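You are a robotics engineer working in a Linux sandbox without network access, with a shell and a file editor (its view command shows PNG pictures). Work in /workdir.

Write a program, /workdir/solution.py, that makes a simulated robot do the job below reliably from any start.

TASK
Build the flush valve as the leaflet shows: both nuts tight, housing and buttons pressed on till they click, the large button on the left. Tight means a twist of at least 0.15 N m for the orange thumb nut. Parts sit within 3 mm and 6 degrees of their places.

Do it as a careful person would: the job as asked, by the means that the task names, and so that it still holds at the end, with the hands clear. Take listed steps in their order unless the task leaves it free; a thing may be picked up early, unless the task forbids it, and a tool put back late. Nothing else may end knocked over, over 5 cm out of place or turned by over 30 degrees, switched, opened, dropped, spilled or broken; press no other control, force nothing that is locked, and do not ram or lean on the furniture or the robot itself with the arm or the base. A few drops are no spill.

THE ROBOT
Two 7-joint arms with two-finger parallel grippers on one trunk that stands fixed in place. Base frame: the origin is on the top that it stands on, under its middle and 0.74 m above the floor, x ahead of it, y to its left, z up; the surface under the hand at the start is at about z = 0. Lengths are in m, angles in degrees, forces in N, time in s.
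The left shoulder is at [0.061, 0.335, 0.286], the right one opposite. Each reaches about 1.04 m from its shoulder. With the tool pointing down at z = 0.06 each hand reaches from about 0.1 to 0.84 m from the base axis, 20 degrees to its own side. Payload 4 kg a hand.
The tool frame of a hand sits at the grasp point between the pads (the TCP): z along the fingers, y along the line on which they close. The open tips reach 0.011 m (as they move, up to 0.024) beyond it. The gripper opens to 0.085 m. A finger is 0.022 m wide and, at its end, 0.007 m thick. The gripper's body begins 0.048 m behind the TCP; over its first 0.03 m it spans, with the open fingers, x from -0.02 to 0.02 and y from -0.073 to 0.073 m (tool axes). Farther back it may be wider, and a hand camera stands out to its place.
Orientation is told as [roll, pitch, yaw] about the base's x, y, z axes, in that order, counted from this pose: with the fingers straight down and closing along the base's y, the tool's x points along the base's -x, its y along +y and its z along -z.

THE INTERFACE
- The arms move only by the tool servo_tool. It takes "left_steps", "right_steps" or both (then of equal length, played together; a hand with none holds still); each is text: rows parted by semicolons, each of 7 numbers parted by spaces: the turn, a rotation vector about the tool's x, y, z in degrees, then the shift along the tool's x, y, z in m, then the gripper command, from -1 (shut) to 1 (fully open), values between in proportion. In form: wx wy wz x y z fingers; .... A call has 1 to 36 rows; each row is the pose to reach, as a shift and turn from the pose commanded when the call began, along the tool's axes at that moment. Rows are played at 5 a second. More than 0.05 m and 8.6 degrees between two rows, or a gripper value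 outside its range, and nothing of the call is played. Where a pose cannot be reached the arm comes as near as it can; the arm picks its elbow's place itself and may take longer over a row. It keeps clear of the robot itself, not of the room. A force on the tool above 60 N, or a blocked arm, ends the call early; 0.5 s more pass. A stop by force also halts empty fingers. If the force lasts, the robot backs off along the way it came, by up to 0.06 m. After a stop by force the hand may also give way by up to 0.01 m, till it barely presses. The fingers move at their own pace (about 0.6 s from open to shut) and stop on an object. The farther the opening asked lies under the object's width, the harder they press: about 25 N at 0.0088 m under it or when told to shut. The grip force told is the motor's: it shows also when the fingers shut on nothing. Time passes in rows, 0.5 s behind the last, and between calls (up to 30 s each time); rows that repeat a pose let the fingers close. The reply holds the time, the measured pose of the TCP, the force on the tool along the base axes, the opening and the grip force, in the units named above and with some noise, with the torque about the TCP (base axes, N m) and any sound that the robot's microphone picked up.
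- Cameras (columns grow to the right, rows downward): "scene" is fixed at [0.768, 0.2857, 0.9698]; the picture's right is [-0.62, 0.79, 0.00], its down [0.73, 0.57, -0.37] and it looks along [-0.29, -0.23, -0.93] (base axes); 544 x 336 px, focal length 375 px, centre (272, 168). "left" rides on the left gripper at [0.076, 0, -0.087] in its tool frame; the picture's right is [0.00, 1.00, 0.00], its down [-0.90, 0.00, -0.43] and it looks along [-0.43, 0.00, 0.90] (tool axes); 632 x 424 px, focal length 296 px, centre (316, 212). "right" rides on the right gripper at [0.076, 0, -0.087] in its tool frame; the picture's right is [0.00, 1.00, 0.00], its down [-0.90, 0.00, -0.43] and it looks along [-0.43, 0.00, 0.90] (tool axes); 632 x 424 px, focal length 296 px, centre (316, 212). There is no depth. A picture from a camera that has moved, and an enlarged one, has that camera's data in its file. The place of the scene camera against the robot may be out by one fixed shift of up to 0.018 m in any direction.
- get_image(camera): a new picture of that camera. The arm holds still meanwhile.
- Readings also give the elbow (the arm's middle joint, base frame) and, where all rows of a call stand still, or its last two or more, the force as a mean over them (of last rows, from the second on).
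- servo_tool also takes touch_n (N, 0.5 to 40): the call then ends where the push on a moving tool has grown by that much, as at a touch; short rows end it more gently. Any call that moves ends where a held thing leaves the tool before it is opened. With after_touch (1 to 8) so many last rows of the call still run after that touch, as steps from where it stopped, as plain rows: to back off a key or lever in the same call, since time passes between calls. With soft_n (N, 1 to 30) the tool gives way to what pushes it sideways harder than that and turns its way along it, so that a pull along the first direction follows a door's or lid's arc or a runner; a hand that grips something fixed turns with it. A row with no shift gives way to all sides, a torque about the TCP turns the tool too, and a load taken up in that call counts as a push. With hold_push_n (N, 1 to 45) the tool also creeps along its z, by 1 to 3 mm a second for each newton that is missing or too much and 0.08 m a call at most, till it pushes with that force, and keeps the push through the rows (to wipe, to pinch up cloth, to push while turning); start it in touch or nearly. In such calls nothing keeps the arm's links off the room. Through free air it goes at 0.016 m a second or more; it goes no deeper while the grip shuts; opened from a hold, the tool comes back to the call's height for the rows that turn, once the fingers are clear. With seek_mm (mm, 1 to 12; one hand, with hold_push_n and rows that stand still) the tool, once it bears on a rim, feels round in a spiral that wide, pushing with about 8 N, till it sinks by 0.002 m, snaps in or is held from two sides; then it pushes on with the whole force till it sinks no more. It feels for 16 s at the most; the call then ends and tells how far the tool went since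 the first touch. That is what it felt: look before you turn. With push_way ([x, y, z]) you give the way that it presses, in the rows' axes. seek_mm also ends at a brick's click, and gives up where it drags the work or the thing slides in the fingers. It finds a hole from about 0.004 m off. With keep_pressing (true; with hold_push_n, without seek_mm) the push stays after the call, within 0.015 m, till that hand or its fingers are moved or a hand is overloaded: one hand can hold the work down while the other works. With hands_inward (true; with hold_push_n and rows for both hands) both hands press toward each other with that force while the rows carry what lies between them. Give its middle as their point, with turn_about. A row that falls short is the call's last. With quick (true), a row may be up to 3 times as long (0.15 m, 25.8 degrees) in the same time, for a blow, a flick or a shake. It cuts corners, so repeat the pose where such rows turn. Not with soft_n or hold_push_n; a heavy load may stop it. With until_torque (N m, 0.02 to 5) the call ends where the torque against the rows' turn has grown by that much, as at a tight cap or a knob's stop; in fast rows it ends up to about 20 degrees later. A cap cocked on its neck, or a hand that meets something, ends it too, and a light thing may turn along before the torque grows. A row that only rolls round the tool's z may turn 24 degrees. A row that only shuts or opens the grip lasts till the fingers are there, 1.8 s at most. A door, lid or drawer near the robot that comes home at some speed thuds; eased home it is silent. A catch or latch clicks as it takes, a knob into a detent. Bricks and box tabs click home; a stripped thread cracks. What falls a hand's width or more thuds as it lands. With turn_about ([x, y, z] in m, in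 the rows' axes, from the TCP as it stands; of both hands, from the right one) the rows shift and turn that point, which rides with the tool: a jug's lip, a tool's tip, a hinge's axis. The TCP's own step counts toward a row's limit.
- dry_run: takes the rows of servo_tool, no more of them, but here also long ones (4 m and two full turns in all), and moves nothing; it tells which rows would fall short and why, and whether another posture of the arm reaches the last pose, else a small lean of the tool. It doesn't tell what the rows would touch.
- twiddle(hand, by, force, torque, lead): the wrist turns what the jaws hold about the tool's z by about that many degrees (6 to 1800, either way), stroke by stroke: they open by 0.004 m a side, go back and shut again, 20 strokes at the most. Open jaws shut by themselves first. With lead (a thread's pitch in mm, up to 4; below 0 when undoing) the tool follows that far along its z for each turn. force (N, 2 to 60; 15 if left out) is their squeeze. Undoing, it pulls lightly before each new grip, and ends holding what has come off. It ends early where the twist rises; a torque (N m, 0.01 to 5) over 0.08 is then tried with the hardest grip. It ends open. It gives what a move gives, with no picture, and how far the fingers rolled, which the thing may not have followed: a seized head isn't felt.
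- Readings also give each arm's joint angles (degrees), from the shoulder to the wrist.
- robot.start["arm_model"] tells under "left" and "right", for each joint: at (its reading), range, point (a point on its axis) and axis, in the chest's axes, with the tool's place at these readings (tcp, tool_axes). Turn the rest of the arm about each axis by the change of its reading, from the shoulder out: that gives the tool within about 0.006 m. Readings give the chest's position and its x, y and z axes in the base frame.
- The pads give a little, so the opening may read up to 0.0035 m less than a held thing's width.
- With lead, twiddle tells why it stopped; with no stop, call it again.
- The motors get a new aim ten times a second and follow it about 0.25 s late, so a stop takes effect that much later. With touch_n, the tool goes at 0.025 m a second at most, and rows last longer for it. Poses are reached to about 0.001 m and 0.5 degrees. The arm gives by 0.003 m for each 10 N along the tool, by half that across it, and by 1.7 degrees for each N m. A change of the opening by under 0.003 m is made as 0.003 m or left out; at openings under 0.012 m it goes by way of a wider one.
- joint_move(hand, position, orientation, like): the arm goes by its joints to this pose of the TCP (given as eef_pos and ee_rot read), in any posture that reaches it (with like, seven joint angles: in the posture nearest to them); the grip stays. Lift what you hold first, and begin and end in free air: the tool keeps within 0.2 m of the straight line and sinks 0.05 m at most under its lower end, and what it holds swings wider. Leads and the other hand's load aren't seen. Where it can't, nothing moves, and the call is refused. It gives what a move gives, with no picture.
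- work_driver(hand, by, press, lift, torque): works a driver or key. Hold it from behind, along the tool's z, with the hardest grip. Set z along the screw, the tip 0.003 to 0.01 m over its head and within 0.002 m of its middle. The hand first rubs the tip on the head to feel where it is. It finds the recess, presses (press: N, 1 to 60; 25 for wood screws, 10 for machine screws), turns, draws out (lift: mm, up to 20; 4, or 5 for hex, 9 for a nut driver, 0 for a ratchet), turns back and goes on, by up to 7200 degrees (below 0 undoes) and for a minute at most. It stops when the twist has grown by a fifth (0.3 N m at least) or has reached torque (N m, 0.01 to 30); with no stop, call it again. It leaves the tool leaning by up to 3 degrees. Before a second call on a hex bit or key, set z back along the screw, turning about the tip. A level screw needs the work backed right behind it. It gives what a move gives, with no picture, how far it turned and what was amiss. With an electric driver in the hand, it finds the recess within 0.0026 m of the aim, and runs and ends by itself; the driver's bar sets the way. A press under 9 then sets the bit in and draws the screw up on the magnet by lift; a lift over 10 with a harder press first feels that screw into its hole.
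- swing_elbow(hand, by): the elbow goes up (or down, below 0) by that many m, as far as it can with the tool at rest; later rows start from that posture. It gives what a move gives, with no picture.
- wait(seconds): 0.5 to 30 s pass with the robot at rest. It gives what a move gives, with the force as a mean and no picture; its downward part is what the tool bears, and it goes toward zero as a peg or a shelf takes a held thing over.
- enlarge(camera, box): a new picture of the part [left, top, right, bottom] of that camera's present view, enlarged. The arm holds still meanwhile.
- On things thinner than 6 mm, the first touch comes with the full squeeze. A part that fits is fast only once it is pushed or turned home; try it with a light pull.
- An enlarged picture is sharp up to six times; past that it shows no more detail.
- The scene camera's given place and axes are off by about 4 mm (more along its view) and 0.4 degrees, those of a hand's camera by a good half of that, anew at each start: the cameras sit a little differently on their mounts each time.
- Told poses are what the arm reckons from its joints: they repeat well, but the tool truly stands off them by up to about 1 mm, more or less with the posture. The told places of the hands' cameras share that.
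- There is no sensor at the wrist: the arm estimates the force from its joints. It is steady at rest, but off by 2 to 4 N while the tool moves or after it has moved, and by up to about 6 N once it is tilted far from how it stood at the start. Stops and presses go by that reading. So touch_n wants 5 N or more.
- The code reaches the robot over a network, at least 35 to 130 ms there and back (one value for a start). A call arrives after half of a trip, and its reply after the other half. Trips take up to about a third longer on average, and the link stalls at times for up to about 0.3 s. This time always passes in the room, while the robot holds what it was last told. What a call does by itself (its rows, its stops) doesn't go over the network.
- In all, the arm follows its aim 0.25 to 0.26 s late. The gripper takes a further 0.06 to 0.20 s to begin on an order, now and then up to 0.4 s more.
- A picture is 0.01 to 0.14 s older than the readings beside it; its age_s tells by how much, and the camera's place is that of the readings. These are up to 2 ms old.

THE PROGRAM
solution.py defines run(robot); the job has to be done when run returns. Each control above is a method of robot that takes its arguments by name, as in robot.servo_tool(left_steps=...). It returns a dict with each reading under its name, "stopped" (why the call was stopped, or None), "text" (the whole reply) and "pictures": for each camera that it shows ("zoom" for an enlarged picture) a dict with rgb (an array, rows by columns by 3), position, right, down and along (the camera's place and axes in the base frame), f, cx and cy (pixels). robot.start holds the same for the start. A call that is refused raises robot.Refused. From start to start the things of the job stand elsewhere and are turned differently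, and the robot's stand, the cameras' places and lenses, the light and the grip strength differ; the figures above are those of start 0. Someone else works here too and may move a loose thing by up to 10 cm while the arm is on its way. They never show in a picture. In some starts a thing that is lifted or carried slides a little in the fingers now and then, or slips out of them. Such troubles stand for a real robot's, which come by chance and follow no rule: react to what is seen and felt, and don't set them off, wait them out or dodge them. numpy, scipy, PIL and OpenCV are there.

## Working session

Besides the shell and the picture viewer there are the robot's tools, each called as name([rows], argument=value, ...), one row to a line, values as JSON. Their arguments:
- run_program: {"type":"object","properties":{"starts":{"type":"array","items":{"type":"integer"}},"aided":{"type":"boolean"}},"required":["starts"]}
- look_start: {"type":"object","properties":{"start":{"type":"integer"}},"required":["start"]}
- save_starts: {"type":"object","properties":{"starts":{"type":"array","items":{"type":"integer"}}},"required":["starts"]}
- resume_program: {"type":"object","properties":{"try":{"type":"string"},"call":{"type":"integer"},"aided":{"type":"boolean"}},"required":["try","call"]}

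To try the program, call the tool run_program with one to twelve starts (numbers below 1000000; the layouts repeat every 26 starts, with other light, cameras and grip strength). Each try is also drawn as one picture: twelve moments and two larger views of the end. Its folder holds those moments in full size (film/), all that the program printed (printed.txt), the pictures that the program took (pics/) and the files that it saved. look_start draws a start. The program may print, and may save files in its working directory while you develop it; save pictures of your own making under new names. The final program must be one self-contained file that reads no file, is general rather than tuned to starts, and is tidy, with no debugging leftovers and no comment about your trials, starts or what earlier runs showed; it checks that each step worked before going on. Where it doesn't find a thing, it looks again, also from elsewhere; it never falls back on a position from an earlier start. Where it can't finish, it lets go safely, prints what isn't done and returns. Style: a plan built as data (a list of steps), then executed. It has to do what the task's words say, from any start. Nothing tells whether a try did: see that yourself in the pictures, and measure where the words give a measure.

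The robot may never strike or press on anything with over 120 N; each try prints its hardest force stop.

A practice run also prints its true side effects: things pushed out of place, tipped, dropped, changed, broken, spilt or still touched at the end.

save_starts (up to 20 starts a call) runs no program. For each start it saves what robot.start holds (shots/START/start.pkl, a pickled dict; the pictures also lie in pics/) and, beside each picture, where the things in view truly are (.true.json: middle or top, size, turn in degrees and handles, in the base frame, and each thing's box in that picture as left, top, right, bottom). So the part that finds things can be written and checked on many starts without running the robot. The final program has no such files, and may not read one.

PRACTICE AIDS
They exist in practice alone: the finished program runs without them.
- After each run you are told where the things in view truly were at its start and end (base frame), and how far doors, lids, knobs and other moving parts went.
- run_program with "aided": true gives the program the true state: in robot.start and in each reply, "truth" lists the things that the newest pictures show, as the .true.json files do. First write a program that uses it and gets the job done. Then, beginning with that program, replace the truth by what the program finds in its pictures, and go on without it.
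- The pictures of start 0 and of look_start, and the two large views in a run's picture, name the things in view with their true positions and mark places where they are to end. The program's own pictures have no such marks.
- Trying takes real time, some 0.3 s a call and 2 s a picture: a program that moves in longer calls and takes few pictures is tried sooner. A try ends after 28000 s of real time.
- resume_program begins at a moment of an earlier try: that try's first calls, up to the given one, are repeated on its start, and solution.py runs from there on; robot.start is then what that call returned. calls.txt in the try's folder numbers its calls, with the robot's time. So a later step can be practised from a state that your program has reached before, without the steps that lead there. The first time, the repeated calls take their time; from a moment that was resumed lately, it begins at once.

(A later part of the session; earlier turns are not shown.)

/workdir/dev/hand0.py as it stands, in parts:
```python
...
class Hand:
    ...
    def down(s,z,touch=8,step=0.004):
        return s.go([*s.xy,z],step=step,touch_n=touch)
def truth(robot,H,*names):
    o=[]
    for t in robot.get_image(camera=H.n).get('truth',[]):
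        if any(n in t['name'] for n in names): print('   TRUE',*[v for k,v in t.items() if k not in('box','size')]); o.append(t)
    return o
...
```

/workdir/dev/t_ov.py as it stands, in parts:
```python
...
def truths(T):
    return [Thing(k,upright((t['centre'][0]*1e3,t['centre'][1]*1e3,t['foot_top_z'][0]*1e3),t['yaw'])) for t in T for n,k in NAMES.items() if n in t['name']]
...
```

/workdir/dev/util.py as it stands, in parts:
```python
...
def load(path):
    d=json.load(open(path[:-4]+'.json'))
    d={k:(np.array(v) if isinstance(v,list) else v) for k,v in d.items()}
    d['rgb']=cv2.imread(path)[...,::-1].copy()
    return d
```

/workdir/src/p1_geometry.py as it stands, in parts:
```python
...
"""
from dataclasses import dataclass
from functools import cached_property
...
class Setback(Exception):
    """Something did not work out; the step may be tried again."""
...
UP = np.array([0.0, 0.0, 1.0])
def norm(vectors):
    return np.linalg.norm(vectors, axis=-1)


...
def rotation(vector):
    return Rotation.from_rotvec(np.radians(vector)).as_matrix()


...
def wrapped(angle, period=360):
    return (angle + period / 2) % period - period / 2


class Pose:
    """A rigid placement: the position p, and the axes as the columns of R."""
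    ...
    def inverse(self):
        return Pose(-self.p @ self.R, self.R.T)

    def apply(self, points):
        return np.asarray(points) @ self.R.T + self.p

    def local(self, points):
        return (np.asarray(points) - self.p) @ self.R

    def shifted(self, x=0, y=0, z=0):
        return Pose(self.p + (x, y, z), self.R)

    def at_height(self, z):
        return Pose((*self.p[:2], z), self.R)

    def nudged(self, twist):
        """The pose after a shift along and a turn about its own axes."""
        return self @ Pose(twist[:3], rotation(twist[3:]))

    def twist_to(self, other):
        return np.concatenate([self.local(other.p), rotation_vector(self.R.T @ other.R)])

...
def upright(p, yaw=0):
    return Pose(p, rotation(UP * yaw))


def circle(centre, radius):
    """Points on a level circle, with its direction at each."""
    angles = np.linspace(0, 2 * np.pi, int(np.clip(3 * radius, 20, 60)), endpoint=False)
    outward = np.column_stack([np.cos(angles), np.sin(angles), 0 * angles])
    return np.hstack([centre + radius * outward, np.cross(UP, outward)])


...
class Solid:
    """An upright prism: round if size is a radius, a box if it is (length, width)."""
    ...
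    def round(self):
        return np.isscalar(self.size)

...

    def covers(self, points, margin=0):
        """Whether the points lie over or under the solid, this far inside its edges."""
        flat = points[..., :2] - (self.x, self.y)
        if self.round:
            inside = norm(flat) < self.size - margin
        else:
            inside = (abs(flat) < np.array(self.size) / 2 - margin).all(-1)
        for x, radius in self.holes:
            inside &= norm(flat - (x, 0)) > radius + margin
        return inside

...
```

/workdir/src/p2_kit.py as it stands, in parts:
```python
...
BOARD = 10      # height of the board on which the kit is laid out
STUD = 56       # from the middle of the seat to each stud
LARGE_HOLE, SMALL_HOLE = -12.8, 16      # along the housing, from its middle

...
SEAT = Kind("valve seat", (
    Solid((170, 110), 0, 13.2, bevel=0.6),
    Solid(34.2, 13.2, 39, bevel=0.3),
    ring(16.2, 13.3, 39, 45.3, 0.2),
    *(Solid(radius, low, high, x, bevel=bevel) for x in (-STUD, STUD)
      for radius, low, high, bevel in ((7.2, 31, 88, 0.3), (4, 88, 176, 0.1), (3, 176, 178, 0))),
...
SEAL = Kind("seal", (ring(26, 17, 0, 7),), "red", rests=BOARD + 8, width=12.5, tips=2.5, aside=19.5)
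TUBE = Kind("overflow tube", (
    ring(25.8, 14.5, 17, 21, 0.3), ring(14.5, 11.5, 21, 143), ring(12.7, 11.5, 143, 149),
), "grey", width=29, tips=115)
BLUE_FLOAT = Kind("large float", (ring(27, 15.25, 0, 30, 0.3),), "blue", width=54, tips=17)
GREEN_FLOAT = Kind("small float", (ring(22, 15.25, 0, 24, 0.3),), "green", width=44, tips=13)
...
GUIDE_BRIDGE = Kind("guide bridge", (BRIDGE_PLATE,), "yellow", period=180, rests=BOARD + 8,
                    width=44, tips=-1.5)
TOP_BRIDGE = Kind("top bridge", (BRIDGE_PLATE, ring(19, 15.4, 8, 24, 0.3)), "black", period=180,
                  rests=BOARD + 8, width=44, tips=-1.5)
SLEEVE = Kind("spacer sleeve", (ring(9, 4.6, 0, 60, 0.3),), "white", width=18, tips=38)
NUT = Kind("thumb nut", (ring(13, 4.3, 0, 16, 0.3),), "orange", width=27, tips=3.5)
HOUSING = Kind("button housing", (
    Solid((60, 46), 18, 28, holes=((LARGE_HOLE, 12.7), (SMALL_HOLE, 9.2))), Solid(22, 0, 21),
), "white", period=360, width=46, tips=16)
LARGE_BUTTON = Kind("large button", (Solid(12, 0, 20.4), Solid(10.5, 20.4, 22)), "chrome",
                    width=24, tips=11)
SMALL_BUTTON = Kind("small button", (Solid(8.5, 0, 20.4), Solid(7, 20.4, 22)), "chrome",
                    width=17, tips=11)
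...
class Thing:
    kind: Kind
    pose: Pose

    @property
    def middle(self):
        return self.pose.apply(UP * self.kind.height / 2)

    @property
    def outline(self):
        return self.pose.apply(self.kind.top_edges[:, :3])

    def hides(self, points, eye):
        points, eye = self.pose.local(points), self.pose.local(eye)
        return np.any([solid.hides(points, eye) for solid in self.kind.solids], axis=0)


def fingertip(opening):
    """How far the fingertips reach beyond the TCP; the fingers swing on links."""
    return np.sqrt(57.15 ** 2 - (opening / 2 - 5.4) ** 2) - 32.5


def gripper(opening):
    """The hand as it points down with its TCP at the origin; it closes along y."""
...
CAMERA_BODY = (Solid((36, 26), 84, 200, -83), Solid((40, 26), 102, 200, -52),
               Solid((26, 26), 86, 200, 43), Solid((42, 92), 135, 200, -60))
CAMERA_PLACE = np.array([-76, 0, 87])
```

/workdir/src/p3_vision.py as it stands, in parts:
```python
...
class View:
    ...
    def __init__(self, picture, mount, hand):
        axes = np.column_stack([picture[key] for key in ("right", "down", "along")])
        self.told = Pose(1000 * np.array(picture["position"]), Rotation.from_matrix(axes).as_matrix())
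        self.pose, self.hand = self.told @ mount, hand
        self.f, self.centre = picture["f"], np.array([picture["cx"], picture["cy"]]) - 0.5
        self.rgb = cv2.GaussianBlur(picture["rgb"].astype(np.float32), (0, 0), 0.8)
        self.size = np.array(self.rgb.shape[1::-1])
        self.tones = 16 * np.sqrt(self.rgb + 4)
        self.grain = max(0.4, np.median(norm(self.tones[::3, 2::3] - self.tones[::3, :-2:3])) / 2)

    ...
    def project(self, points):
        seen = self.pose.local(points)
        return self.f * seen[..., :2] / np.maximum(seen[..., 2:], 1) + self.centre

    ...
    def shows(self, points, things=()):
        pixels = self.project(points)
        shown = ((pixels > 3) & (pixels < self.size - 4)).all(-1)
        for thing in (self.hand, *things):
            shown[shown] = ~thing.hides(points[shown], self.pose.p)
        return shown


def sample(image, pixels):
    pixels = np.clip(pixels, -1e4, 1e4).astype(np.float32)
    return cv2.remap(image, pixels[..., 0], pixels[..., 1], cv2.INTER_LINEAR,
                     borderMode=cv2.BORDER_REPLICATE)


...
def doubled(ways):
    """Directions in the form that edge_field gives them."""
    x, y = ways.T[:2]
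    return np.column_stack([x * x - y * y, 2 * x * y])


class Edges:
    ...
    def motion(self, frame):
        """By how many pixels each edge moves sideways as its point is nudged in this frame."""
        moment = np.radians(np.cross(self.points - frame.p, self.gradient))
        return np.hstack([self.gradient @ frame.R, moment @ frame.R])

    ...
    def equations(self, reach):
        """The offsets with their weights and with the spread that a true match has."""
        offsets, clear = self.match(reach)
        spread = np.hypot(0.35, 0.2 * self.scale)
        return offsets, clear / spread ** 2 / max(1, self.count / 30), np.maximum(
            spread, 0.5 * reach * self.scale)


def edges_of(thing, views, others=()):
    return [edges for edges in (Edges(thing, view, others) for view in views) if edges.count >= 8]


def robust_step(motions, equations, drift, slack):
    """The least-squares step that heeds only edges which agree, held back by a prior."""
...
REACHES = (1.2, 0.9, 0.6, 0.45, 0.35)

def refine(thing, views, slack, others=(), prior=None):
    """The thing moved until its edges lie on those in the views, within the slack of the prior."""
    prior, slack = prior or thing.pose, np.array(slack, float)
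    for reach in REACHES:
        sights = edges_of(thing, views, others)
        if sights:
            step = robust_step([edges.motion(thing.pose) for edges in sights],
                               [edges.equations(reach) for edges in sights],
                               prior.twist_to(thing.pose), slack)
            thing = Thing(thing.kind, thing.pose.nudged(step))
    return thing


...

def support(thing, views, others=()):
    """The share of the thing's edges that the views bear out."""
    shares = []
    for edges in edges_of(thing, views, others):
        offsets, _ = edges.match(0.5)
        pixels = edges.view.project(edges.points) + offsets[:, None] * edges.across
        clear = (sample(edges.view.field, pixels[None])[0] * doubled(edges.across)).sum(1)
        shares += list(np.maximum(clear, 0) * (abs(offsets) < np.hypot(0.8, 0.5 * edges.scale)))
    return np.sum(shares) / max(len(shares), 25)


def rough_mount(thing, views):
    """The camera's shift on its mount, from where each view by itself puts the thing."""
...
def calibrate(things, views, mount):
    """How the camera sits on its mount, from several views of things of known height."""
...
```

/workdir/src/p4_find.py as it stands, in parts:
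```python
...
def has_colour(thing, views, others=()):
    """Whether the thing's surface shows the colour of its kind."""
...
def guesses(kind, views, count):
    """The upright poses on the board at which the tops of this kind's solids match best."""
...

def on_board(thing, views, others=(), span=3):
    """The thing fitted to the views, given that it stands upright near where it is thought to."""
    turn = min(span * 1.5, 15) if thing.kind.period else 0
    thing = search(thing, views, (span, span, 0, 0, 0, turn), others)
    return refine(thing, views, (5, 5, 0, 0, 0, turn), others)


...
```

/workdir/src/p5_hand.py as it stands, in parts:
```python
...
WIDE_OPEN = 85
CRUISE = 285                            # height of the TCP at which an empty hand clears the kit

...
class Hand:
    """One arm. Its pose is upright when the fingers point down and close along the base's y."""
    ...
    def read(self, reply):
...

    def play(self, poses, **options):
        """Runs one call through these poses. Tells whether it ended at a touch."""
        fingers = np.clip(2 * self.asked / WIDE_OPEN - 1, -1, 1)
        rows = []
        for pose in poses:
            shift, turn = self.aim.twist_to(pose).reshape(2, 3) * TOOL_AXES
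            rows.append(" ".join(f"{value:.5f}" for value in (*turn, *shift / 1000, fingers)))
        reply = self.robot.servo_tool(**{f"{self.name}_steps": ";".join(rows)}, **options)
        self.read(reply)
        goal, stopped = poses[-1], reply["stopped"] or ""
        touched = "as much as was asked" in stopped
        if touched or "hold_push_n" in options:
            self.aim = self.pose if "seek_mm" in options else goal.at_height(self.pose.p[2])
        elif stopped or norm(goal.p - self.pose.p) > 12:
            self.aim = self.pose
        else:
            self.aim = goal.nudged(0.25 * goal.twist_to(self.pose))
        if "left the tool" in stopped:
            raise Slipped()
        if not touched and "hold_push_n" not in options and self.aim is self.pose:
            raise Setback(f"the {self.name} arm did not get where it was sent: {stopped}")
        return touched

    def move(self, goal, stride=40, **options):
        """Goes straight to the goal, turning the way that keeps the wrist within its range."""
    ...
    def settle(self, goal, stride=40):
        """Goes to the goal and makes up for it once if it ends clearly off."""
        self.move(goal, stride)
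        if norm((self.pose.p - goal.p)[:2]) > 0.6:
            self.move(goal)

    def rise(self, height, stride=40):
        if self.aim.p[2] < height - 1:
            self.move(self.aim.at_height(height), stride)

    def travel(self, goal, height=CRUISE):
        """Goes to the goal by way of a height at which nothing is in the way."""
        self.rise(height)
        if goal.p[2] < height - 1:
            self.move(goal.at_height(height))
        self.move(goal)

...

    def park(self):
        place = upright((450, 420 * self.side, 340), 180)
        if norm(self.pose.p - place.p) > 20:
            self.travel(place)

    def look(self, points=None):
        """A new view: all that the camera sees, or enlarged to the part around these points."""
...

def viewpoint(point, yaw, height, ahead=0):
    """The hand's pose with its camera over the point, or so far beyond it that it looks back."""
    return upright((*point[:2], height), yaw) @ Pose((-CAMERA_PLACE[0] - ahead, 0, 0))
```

View /tmp/a.png

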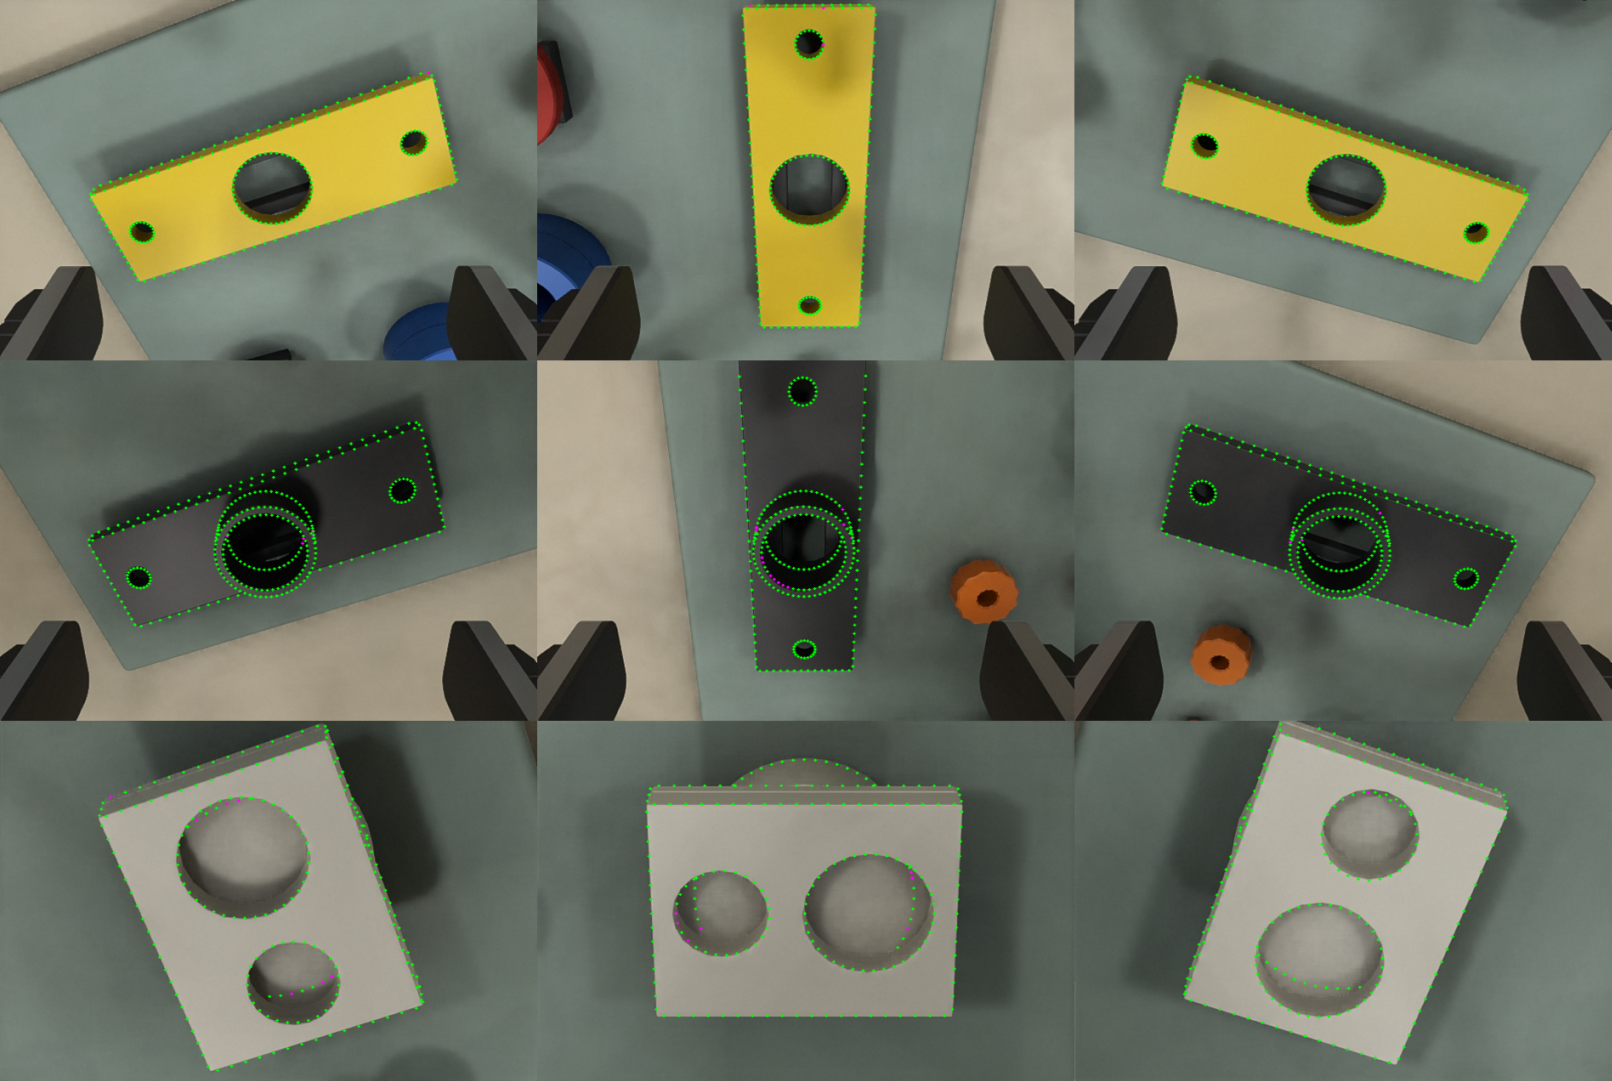

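```bash
cd /workdir/src; python3 - <<'EOF'
s=open('p2_kit.py').read()
s=s.replace('-12.8, 16      #','-12.5, 16.5    #').replace('Solid(22, 0, 21)','Solid(22, 0, 18)')
s=s.replace('''    def hides(self, points, eye):
        points, eye = self.pose''','''    @property
    def hull(self):
        return np.vstack([self.outline, self.pose.apply(self.kind.solids[0].outline(0)[:, :3])])

    def moved(self, frame, twist):
        """The thing after a shift along and a turn about the axes of this frame."""
        return Thing(self.kind, frame.nudged(twist) @ frame.inverse() @ self.pose)

    def hides(self, points, eye):
        points, eye = self.pose''')
s=s.replace('''CAMERA_PLACE = np.array([-76, 0, 87])
''','''CAMERA_PLACE = np.array([-76, 0, 87])


def crowding(pose, opening, things, wanted=14):
    """How far the hand, coming down to this pose, falls short of the wanted gap to the things."""
    total = 0
    for thing in things:
        points = pose.local(thing.outline)
        gaps = [np.maximum(solid.distance(points), solid.low - points[:, 2]).min()
                for solid in (*gripper(opening).solids, *CAMERA_BODY)]
        total += (np.maximum(wanted - np.array(gaps), 0) ** 3).sum()
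    return total ** (1 / 3)
''')
open('p2_kit.py','w').write(s)
s=open('p1_geometry.py').read()
a=s.index('    def covers'); b=s.index('    def hides')
s=s[:a]+'''    def distance(self, points):
        """How far the points lie outside the outline, seen from above; below 0 inside it."""
        flat = points[:, :2] - (self.x, self.y)
        return norm(flat) - self.size if self.round else (abs(flat) - np.array(self.size) / 2).max(1)

'''+s[b:]
open('p1_geometry.py','w').write(s)
s=open('p3_vision.py').read()
a=s.index('def refine'); b=s.index('def support')
s=s[:a]+'''def refine(thing, views, slack, others=(), frame=None):
    """The thing moved until its edges lie on those seen; slack is how freely, along each axis."""
    frame, twist, fitted = frame or thing.pose, np.zeros(6), thing
    for reach in REACHES:
        sights = edges_of(fitted, views, others)
        if sights:
            twist += robust_step([edges.motion(frame.nudged(twist)) for edges in sights],
                                 [edges.equations(reach) for edges in sights], twist, np.array(slack))
            fitted = thing.moved(frame, twist)
    return fitted


def search(thing, views, spans, others=(), frame=None):
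    """The thing at the best of a grid of poses that reaches this far along each axis."""
    frame, sights = frame or thing.pose, edges_of(thing, views, others)
    if not sights:
        return thing
    points = frame.local(np.vstack([edges.points for edges in sights]))
    levers = [np.radians(norm(np.delete(points, axis, 1)).mean()) for axis in range(3)]
    lengths = np.array(spans) * [1, 1, 1, *levers]
    pitch = max(0.7, (np.prod(2 * lengths[lengths > 0]) / 4000) ** (1 / np.count_nonzero(lengths)))
    twists = np.array(list(product(*(np.linspace(-span, span, 2 * int(np.ceil(length / pitch)) + 1)
                                     for span, length in zip(spans, lengths)))))
    turns, scores = frame.R @ rotation(twists[:, 3:]), 0
    for edges in sights:
        few = slice(None, None, 1 + edges.count // 150)
        points = frame.local(edges.points[few]) @ turns.swapaxes(1, 2) + frame.apply(twists[:, None, :3])
        field = cv2.GaussianBlur(edges.view.field, (0, 0), 0.35 * pitch * edges.scale.mean())
        scores += (sample(field, edges.view.project(points)) * doubled(edges.across[few])).sum((1, 2))
    return thing.moved(frame, twists[np.argmax(scores)])


'''+s[b:]
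open('p3_vision.py','w').write(s)
s=open('p4_find.py').read()
a=s.index('def on_board')
s=s[:a]+'''def locate(thing, views, others=(), span=3, rise=0):
    """The thing fitted to the views, within the span sideways and the rise up or down."""
    turn = min(span * 1.5, 15) if thing.kind.period else 0
    if span:
        thing = search(thing, views, (span, span, rise * (rise > 1), 0, 0, turn), others)
    return refine(thing, views, (3, 3, rise, 0, 0, 2 * bool(thing.kind.period)), others)


def overlaps(thing, other):
    for first, second in ((thing, other), (other, thing)):
        inside = np.vstack([first.middle, (first.outline + 0.2 * first.middle) / 1.2])
        if second.kind.solids[0].distance(second.pose.local(inside)).min() < 0:
            return True
    return False


def is_there(thing, views, others=()):
    return support(thing, views, others) > 0.3 and has_colour(thing, views, others)


def find(kind, views, others=(), within=lambda thing: True):
    """The best match for a part of this kind that stands apart from the other things, or None."""
    matches = []
    for thing in guesses(kind, views, 30):
        if (len(matches) < 3 and within(thing) and has_colour(thing, views, others)
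                and not any(overlaps(thing, other) for other in others)):
            matches.append(locate(thing, views, others))
    best = max(matches, key=lambda thing: support(thing, views, others), default=None)
    return best if best and is_there(best, views, others) else None


'''
open('p4_find.py','w').write(s)
s=open('p5_hand.py').read()
s=s.replace('CRUISE = 285 ','CRUISE = 265 ')
s=s.replace('''def viewpoint(point, yaw, height, ahead=0):
    """The hand's pose with its camera over the point, or so far beyond it that it looks back."""
    return upright((*point[:2], height), yaw) @ Pose((-CAMERA_PLACE[0] - ahead, 0, 0))
''','''def viewpoint(point, yaw, height=CRUISE, ahead=0, aside=0):
    """The hand's pose with its camera over the point, or so far ahead or aside of it."""
    return upright((*point[:2], height), yaw) @ Pose((-CAMERA_PLACE[0] - ahead, aside, 0))
''')
s=s.replace('''    def play(self''','''    @property
    def held(self):
        return Thing(self.load.kind, self.pose @ self.load.pose)

    def play(self''')
s=s.replace('''        if "left the tool" in stopped:
''','''        if "left the tool" in stopped:
            self.load = None
''')
s=s.replace('''    def park(self):''','''    def twiddle(self, torque, lead):
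        """Screws on what lies between the fingers. Tells whether it has come tight."""
        self.read(self.robot.twiddle(hand=self.name, by=1800, force=15, torque=torque, lead=lead))
        self.aim, self.asked, self.load = self.pose, self.opening, None
        return "rose to the torque" in self.text

    def park(self):''')
open('p5_hand.py','w').write(s)
EOF
cat > p6_plan.py <<'EOF'
# ---------------------------------------------------------------- the plan

@dataclass(frozen=True, eq=False)
class Step:
    """One part to fit. Heights are those of its foot over the seat's foot."""
    kind: Kind
    action: str         # the method of Job that brings it home
    host: Kind          # what it goes onto
    entry: float        # the height at which it meets that
    home: float         # the height at which it belongs
    x: float = 0        # along the host
    let_go: float = 0   # where the hand can follow it no farther, so that it slides the rest


# The seat's x runs from left to right for someone who faces the leaflet.
PLAN = [
    Step(SEAL, "slip_on", SEAT, entry=45.3, home=39.5, let_go=42.8),
    Step(TUBE, "set_down", SEAT, entry=45.3, home=29),
    Step(BLUE_FLOAT, "slip_on", TUBE, entry=178, home=50.7, let_go=98),
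    Step(GUIDE_BRIDGE, "slip_on", SEAT, entry=178, home=88, let_go=115),
    Step(SLEEVE, "set_down", SEAT, entry=178, home=96, x=-STUD),
    Step(SLEEVE, "set_down", SEAT, entry=178, home=96, x=STUD),
    Step(GREEN_FLOAT, "slip_on", TUBE, entry=178, home=96, let_go=100),
    Step(TOP_BRIDGE, "set_down", SEAT, entry=178, home=156),
    Step(NUT, "screw_on", SEAT, entry=178, home=164, x=STUD),
    Step(NUT, "screw_on", SEAT, entry=178, home=164, x=-STUD),
    Step(HOUSING, "press_on", TOP_BRIDGE, entry=180, home=164),
    Step(LARGE_BUTTON, "press_on", HOUSING, entry=192, home=185, x=LARGE_HOLE),
    Step(SMALL_BUTTON, "press_on", HOUSING, entry=192, home=185, x=SMALL_HOLE),
]
TIGHT = 0.28        # N m, with a margin over the 0.15 that is asked
THREAD_PITCH = 1.25
ATTEMPTS = 5


EOF
cat > p7_job.py <<'EOF'
# ---------------------------------------------------------------- the job

YAWS = np.arange(60, 301, 7.5)      # of a hand, well within the range of either wrist


def without(things, *left_out):
    return [thing for thing in things if thing not in left_out]


def roomiest(poses, opening, things, yaw):
    """Of these poses of a hand, the one with the most room around it, and then nearest this yaw."""
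    return min((pose for pose in poses if 55 < pose.yaw % 360 < 305),
               key=lambda pose: crowding(pose, opening, things) + abs(pose.yaw % 360 - yaw) / 100)


class Job:
    def __init__(self, robot):
        self.left, self.right = self.hands = Hand(robot, "left"), Hand(robot, "right")
        self.seat = None
        self.loose = []     # the parts that lie on the board
        self.fitted = {}    # for each finished step, its part

    @property
    def valve(self):
        return [self.seat, *self.fitted.values()]

    @property
    def things(self):
        return self.valve + self.loose

    def call_on(self, hand):
        """The hand, once the other one is out of its way."""
        without(self.hands, hand)[0].park()
        return hand

    def hand_for(self, point):
        return self.call_on(self.left if point[1] > self.seat.pose.p[1] else self.right)

    # ------------------------------------------------------------ looking round

    def survey(self, hand):
        """Finds the seat and the parts on this hand's side, and sets its camera right by them."""
        self.call_on(hand).asked = WIDE_OPEN
        for x, y in ((560, 100), (560, -100), (560, 300), (680, 100), (450, 100)):
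            hand.travel(viewpoint((x, y * hand.side), 180, 350))
            views = [hand.look()]
            seat = find(SEAT, views)
            if seat:
                break
        else:
            raise Setback("the valve seat was not found")
        self.seat = seat = Thing(SEAT, upright(seat.pose.p, seat.pose.yaw % 180))
        for yaw, ahead in ((90, 0), (180, 100), (270, 0))[::hand.side]:
            hand.move(viewpoint(seat.pose.p, yaw, 285, ahead))
            views.append(hand.look(seat.hull))
        hand.mount = calibrate([seat], views, rough_mount(seat, views))
        for x, y, yaw in ((0, 200, 180 + 90 * hand.side), (70, 290, 180), (70, 150, 180)):
            hand.move(viewpoint(seat.pose.p + (x, y * hand.side, 0), yaw))
            views.append(hand.look())
        parts, known = [], [thing.kind for thing in self.loose]
        for kind in sorted((step.kind for step in PLAN), key=lambda kind: -kind.radius):
            if kind in known:
                known.remove(kind)
            elif part := find(kind, views[-3:], self.things + parts,
                              lambda thing: (thing.middle - seat.middle)[1] * hand.side > 0):
                parts.append(part)
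        hand.mount = calibrate([seat, *parts], views, hand.mount)
        self.loose += parts

    def hunt(self, kind, near):
        """Looks for a part that is not where it was: first near that place, then all round."""
        seat = self.seat.pose.p
        for place in (near, *(seat + (x, y, 0) for x in (0, 130) for y in (-220, 220, 0))):
            hand, views = self.hand_for(place), []
            hand.asked = WIDE_OPEN
            for ahead, aside in ((90, 50), (30, -50)):
                hand.travel(viewpoint(place, 180, CRUISE + 20, ahead, aside))
                views.append(hand.look())
            for rests in {kind.rests, BOARD}:
                if part := find(replace(kind, rests=rests), views, self.things):
                    self.loose.append(Thing(kind, part.pose))
                    return self.loose[-1]
        raise Setback(f"the {kind.name} was not found")

    def follow_seat(self, views, load=()):
        """Updates the valve's place from these views. Tells whether they show it."""
        others = [*self.fitted.values(), *self.loose, *load]
        seat = locate(self.seat, views, others, span=4)
        if support(seat, views, others) < 0.3:
            return False
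        change = seat.pose @ self.seat.pose.inverse()
        for thing in self.valve:
            thing.pose = change @ thing.pose
        return True

    # ------------------------------------------------------------ taking a part

    def grips(self, part):
        """The poses in which a hand can hold the part."""
        kind = part.kind
        tips = max(part.pose.p[2] + kind.tips, BOARD + 2)
        centre = (*part.pose.apply(UP * kind.tips)[:2], tips + fingertip(kind.width))
        yaws = part.pose.yaw + np.array([0, 180]) if kind.period else YAWS
        return [upright(centre, yaw) @ Pose((0, kind.aside, 0)) for yaw in yaws]

    def fetch(self, part):
        """Takes up a loose part. Returns the hand that holds it."""
        kind, hand = part.kind, self.hand_for(part.pose.p)
        others, opening = without(self.things, part), kind.width + (9 if kind.aside else 16)
        yaw = roomiest(self.grips(part), opening, others, 180).yaw
        views = []

        def check(span, rise):
            views.append(hand.look(part.hull))
            seen = locate(part, views[-1:], others, span)
            if not is_there(seen, views[-1:], others) or (
                    len(views) > 1 and norm(seen.pose.p - part.pose.p) > span - 1):
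                raise Lost(part)
            part.pose = locate(seen, views, others, 0, rise).pose
            return min(self.grips(part), key=lambda pose: abs(wrapped(pose.yaw - yaw)))

        hand.asked = opening
        hand.travel(viewpoint(part.middle, yaw))
        grip = check(8, 0)
        hand.travel(grip.at_height(part.pose.p[2] + kind.height + fingertip(opening) + 25))
        grip = check(3.5, 0.5)
        hand.move(grip.at_height(hand.aim.p[2] - 15))
        if hand.move(grip, stride=8, touch_n=10):
            raise Setback(f"the fingers met something beside the {kind.name}")
        check(3.5, 0.5)
        hand.grip(0)
        if abs(hand.opening - kind.width) > 3.5:
            raise Setback(f"the fingers did not close on the {kind.name}")
        hand.load = self.as_gripped(hand, part)
        self.regard_load(hand, hand.look(hand.held.hull))
        hand.move(hand.aim.shifted(z=25), stride=10)
        return hand

    @staticmethod
    def as_gripped(hand, part):
        """The part in the hand's axes, as the pads have centred and squared it."""
        kind, pose = part.kind, hand.pose.inverse() @ part.pose
        lean = np.degrees(np.arcsin(pose.R[0, 2]))
        turn = 180 * round(pose.yaw / 180) if kind.period else 0
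        return Thing(kind, Pose((pose.p[0], -kind.aside, pose.p[2]),
                                rotation([0, lean, 0]) @ rotation(UP * turn)))

    def regard_load(self, hand, view):
        """Updates how the part sits in the fingers."""
        held, others = hand.held, self.valve
        seen = search(held, [view], (6, 0, 6, 0, 10, 0), others, hand.pose)
        seen = refine(seen, [view], (2, 0.5, 2, 1, 3, 0.5 * bool(held.kind.period)), others, hand.pose)
        if not is_there(seen, [view], others):
            raise Setback(f"the {held.kind.name} does not show between the fingers")
        return seen

    # ------------------------------------------------------------ fitting a part

    def host(self, step):
        return next(thing for thing in self.valve if thing.kind is step.host)

    def place(self, step):
        """The pose in which the step's part belongs."""
        host = self.host(step).pose
        spot = host.apply((step.x, 0, BOARD + step.entry - host.p[2]))
        yaw = self.seat.pose.yaw + wrapped(host.yaw - self.seat.pose.yaw, 180)
        return upright((*spot[:2], BOARD + step.home), yaw)

    def holding(self, hand, step, yaw, height):
        """The hand's pose, near this yaw, with its load upright over its place at this height."""
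        place, period = self.place(step), step.kind.period
        wanted = yaw + hand.load.pose.yaw
        wanted += wrapped(place.yaw - wanted, period) if period else 0
        return upright(place.at_height(BOARD + height).p, wanted) @ hand.load.pose.inverse()

    def line_up(self, hand, step):
        """Brings the load just over what it goes onto. Returns the hand's yaw there."""
        lowest = max(step.home, step.let_go)
        yaw = roomiest([self.holding(hand, step, yaw, lowest) for yaw in YAWS],
                       step.kind.width + 8, self.valve, hand.pose.yaw % 360).yaw
        clear = max(thing.outline[:, 2].max() for thing in self.valve) + 20 - BOARD
        height = max(self.holding(hand, step, yaw, clear).p[2], 235)
        hand.travel(viewpoint(self.place(step).p, yaw, height, aside=60 * (step.kind.radius > 50)), height)
        views = [hand.look(np.vstack([self.seat.hull, self.host(step).hull]))]
        views[0].load = hand.held
        if not self.follow_seat(views):
            raise Lost(self.seat)
        hand.travel(self.holding(hand, step, yaw, step.entry + 18), height)
        views.append(hand.look(np.vstack([hand.held.hull, self.place(step).apply(
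            circle(UP * (step.entry - step.home), 40)[:, :3])])))
        self.regard_load(hand, views[1])
        views[1].load = hand.held
        host = self.host(step)
        if host is self.seat:
            if not self.follow_seat(views):
                raise Lost(self.seat)
        else:
            host.pose = locate(host, views, without(self.valve, host), 2, 0.5).pose
        hand.settle(self.holding(hand, step, yaw, step.entry + 3))
        return yaw

    @staticmethod
    def height(hand):
        return hand.held.pose.p[2] - BOARD

    def lower(self, hand, height, touch):
        """Lowers the load straight down toward this height. Tells whether it met something."""
        goal = hand.aim.at_height(BOARD + height - (hand.held.pose.p - hand.pose.p)[2])
        return hand.move(goal, stride=4, touch_n=touch)

    def enter(self, hand, step, inside):
        """Starts the load onto its host, down to the height at which it is surely on."""
        for attempt in range(3):
            self.line_up(hand, step)
            self.lower(hand, inside - 2, 7)
            if self.height(hand) > inside + 1:
                self.lower(hand, inside - 2, 6)
            if self.height(hand) > inside + 1:
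                hand.play([hand.aim] * 2, hold_push_n=9, seek_mm=3 + attempt)
            if self.height(hand) < inside + 1:
                return
        raise Setback(f"the {step.kind.name} does not go on")

    def slide(self, hand, step, height, beyond):
        for touch in (8, 10, 12):
            self.lower(hand, height - beyond, touch)
            if self.height(hand) < height + 1.5:
                return
        raise Setback(f"the {step.kind.name} sticks on its way down")

    @staticmethod
    def release(hand):
        width, hand.load = hand.opening, None
        hand.grip(width + 7)
        hand.move(hand.aim.shifted(z=25), stride=10)
        hand.rise(CRUISE)

    def slip_on(self, hand, step):
        self.enter(hand, step, max(step.entry - 8, step.let_go))
        if self.height(hand) > step.let_go + 1:
            self.slide(hand, step, step.let_go, 0)
        self.release(hand)

    def set_down(self, hand, step):
        self.enter(hand, step, step.entry - 8)
        self.slide(hand, step, step.home, 5)
        self.release(hand)

    def screw_on(self, hand, step):
        self.enter(hand, step, step.entry - 4)
        self.lower(hand, step.home, 6)
        drop = (hand.pose.p - hand.held.pose.p)[2]
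        for _ in range(6):
            tight = hand.twiddle(TIGHT, THREAD_PITCH)
            height = hand.pose.p[2] - drop - BOARD
            if tight and height < step.home + 2.5:
                return self.release(hand)
            hand.move(upright((*self.place(step).p[:2], max(height, step.home) + drop + BOARD), hand.pose.yaw))
        raise Setback("the nut does not come tight")

    def press_on(self, hand, step):
        self.enter(hand, step, step.entry - 3)
        for force in (14, 14):
            if "snap" not in hand.heard:
                self.lower(hand, step.home - 6, force)
        if "snap" not in hand.heard:
            raise Setback(f"the {step.kind.name} does not click")
        self.release(hand)

    def inspect(self, hand, step):
        """The step's part as it is seen over its place, or None."""
        part, views = Thing(step.kind, self.place(step)), []
        hand.asked = WIDE_OPEN
        for yaw, ahead in ((150, 110), (210, 110)):
            hand.travel(viewpoint(part.pose.p, yaw, CRUISE, ahead))
            views.append(hand.look(part.hull))
        part = search(part, views, (3, 3, 6, 0, 0, 0), self.valve)
        part = refine(part, views, (2, 2, 3, 1, 1, 2 * bool(step.kind.period)), self.valve)
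        return part if is_there(part, views, self.valve) else None

    # ------------------------------------------------------------ running the plan

    def carry_out(self, step):
        place = self.place(step).p
        part = min((thing for thing in self.loose if thing.kind is step.kind),
                   key=lambda thing: norm(thing.pose.p - self.seat.pose.p), default=None)
        for _ in range(ATTEMPTS):
            try:
                part = part or self.hunt(step.kind, place)
                hand = self.fetch(part)
                self.loose.remove(part)
                getattr(self, step.action)(hand, step)
                self.fitted[step] = self.inspect(hand, step)
                return
            except (Lost, Slipped) as setback:
                print(f"{step.kind.name}: {setback}")
                for hand in self.hands:
                    hand.rise(CRUISE)
                self.loose = without(self.loose, part)
                part, place = None, part.pose.p


class Lost(Setback):
    def __init__(self, thing):
        super().__init__(f"the {thing.kind.name} is not where it was")


def run(robot):
    job = Job(robot)
    job.survey(job.left)
    job.survey(job.right)
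    for step in PLAN:
        job.carry_out(step)
    for hand in job.hands:
        hand.park()
EOF
sed -i 's/^from dataclasses import dataclass/from dataclasses import dataclass, replace/' p1_geometry.py
python3 - <<'EOF'
s=open('p3_vision.py').read()
s=s.replace('''        self.pose, self.hand = self.told @ mount, hand
''','''        self.pose, self.hand = self.told @ mount, hand
        self.load = None        # what the hand holds, where that hides what is looked for
''').replace('''        for thing in (self.hand, *things):
''','''        for thing in filter(None, (self.hand, self.load, *things)):
''')
open('p3_vision.py','w').write(s)
EOF
cat > ../dev/debug.py <<'EOF'


# ---- development log (not part of the final program)
import time as _time, pickle as _pickle
np.set_printoptions(precision=1, suppress=True, linewidth=200)
_LOG = open('log.txt', 'w'); _S = {'t': 0, 'n': 0, 'truth': []}; _REC = []
def log(*a): print(f"{_S['t']:.0f} #{_S['n']}", *a, file=_LOG, flush=True)
_KEY = {'valve seat': 'valve seat', 'seal': 'seal', 'overflow tube': 'overflow', 'large float': 'blue', 'small float': 'green', 'guide bridge': 'yellow', 'top bridge': 'black top', 'spacer sleeve': 'sleeve', 'thumb nut': 'nut', 'button housing': 'housing', 'large button': 'large chrome', 'small button': 'small chrome'}
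def _err(t):
    if t is None: return 'NONE'
    c = [u for u in _S['truth'] if _KEY[t.kind.name] in u['name']]
    if not c: return f'at {t.pose.p} tilt {t.pose.tilt:.1f}'
    u = min(c, key=lambda u: norm(np.array(u['centre']) * 1e3 - t.middle))
    return f"at {t.pose.p} tilt {t.pose.tilt:.1f} err {t.middle - np.array(u['centre']) * 1e3} truetilt {u['tilt']}"
class _Robot:
    def __init__(s, r): s.r = r; s.start = r.start; s.Refused = r.Refused
    def __getattr__(s, n):
        def f(**k):
            r = getattr(s.r, n)(**k); _S['n'] += 1; _S['t'] = r.get('time', _S['t'])
            if 'pictures' in r and r['pictures']: _S['truth'] = r.get('truth', [])
            side = k.get('hand') or ('left' if 'left_steps' in k else 'right')
            opt = {a: b for a, b in k.items() if 'steps' not in a}
            if n in ('servo_tool', 'twiddle') and (opt or r['stopped'] or r.get('heard')):
                extra = {a: b for a, b in r.items() if a not in ('text', 'stopped', 'truth', 'pictures', 'time') and not a.startswith(('left', 'right', 'chest'))}
                log('    ', n, *opt.values(), np.array(r[side + '_eef_pos']) * 1e3, 'F', np.array(r[side + '_wrist_force']), (r['stopped'] or '')[:40], extra or '', r['text'][:110].replace('\n', ' ') if 'seek_mm' in k or n == 'twiddle' else '')
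            return r
        return f
def _wrap(owner, name, after):
    g = owner.__dict__[name] if isinstance(owner, type) else owner[name]
    st = isinstance(g, staticmethod); g = g.__func__ if st else g
    def f(*a, **k):
        try: r = g(*a, **k)
        except Exception as e:
            log('  !', name, repr(e)); raise
        after(r, *a, **k); return r
    if isinstance(owner, type): setattr(owner, name, staticmethod(f) if st else f)
    else: owner[name] = f
def _look(v, h, *a):
    _REC.append(dict(n=_S['n'], hand=h.name, pose=(h.pose.p, h.pose.R), w=h.opening, mount=(h.mount.p, h.mount.R), load=h.load and (h.load.kind.name, h.load.pose.p, h.load.pose.R), truth=_S['truth'],
                     things=[(t.kind.name, t.pose.p, t.pose.R) for t in (_S['job'].things if _S['job'].seat else [])]))
    _pickle.dump(_REC, open('rec.pkl', 'wb'))
_wrap(Hand, 'look', _look)
_wrap(Job, '__init__', lambda r, j, *a: _S.update(job=j))
_wrap(globals(), 'is_there', lambda r, t, v, o=(): log('    see', t.kind.name, r, f'{support(t, v, o):.2f}', _err(t)))
_wrap(Job, 'survey', lambda r, j, h: log('SURVEY', h.name, Pose().twist_to(h.mount), j.seat.pose.p, len(j.loose)))
_wrap(Job, 'follow_seat', lambda r, j, v, *a: log('    seat', r, j.seat.pose.p, f'{j.seat.pose.yaw:.2f}'))
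_wrap(Job, 'regard_load', lambda r, j, h, v: log('  load', h.load.pose.p, 'seen-est', h.load.pose.twist_to(h.pose.inverse() @ r.pose), f'w {h.opening:.1f}'))
_wrap(Job, 'as_gripped', lambda r, h, p: log('  grip', p.kind.name, f'yaw {h.pose.yaw:.0f}', h.pose.local(p.pose.p)))
_wrap(Job, 'line_up', lambda r, j, h, s: log('  lined', f'yaw {r:.0f}', j.place(s).p, 'off', (h.held.pose.p - j.place(s).p)[:2]))
_wrap(Job, 'lower', lambda r, j, h, z, t: log('  lower', f'to {z:.1f} got {j.height(h):.1f}', r))
_wrap(Job, 'inspect', lambda r, j, h, s: log('  inspect', r and j.place(s).twist_to(r.pose)))
_wrap(Job, 'carry_out', lambda r, j, s: log('DONE', s.kind.name))
_run = run
def run(robot):
    _run(_Robot(robot))
EOF
cat > ../dev/build.sh <<'EOF'
cd /workdir; cat src/p[1-7]_*.py > solution.py; [ "$1" = final ] || cat dev/debug.py >> solution.py; (cd /tmp; python3 -c "import sys; sys.path.insert(0,'/workdir'); import solution"; rm -rf /workdir/__pycache__); wc -l solution.py
EOF
sh ../dev/build.sh; cd ..; cat > /tmp/x.py <<'EOF'
exec(open('dev/t_ov.py').read())
for f in ('p5_hand','p6_plan','p7_job'): exec(open(f'src/{f}.py').read())
T=truths(json.load(open('runs/019_start40/truth.json')))
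j=Job.__new__(Job); j.seat=[t for t in T if t.kind is SEAT][0]; j.loose=without(T,j.seat); j.fitted={}
def gap(pose,w,things): return min(np.maximum(s.distance(P),s.low-P[:,2]).min() for t in things for P in [pose.local(t.outline)] for s in (*gripper(w).solids,*CAMERA_BODY))
class H: pass
for st in PLAN:
    part=min((t for t in j.loose if t.kind is st.kind),key=lambda t:norm(t.pose.p-j.seat.pose.p)); k=st.kind; w=k.width+(9 if k.aside else 16); t0=time.time()
    g=roomiest(j.grips(part),w,without(j.things,part),180); h=H(); h.pose=g; h.load=j.as_gripped(h,part); gp=gap(g,w,without(j.things,part)); j.loose.remove(part)
    p=roomiest([j.holding(h,st,y,max(st.home,st.let_go)) for y in YAWS],k.width+8,j.valve,g.yaw%360)
    print(f'{k.name:15} pick {g.yaw%360:.0f} z {g.p[2]:.0f} gap {gp:.1f} | place {p.yaw%360:.0f} {p.p} gap {gap(p,k.width+8,j.valve):.1f}',round(time.time()-t0,1))
    j.fitted[st]=Thing(k,j.place(st))
EOF
python3 /tmp/x.py
```

```text
1143 solution.py
seal            pick 180 z 45 gap 31.7 | place 135 [446.21 -48.79  79.94] gap 0.4 0.2
overflow tube   pick 180 z 149 gap 57.2 | place 135 [460.   -35.   177.92] gap 15.7 0.2
large float     pick 150 z 47 gap 14.5 | place 135 [460.   -35.   145.41] gap 5.4 0.2
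guide bridge    pick 180 z 39 gap 65.4 | place 90 [460.   -35.   145.69] gap 5.7 0.1
spacer sleeve   pick 180 z 73 gap 16.4 | place 120 [460.   -91.   168.54] gap 9.1 0.2
spacer sleeve   pick 180 z 73 gap 132.6 | place 120 [460.    21.   168.54] gap 9.1 0.2
small float     pick 180 z 45 gap 24.6 | place 128 [460.   -35.   145.19] gap 5.2 0.2
top bridge      pick 180 z 39 gap 22.3 | place 90 [460.   -35.   186.69] gap 11.5 0.1
thumb nut       pick 225 z 38 gap 13.6 | place 180 [460.    21.   201.57] gap 5.5 0.2
thumb nut       pick 180 z 38 gap 52.0 | place 180 [460.   -91.   201.57] gap 5.5 0.2
button housing  pick 270 z 48 gap 45.0 | place 270 [460.   -35.   211.87] gap 8.3 0.1
large button    pick 180 z 45 gap 16.6 | place 180 [460.   -47.5  230.27] gap 4.6 0.3
small button    pick 180 z 46 gap 128.6 | place 90 [460.   -18.5  230.57] gap 4.4 0.3
```

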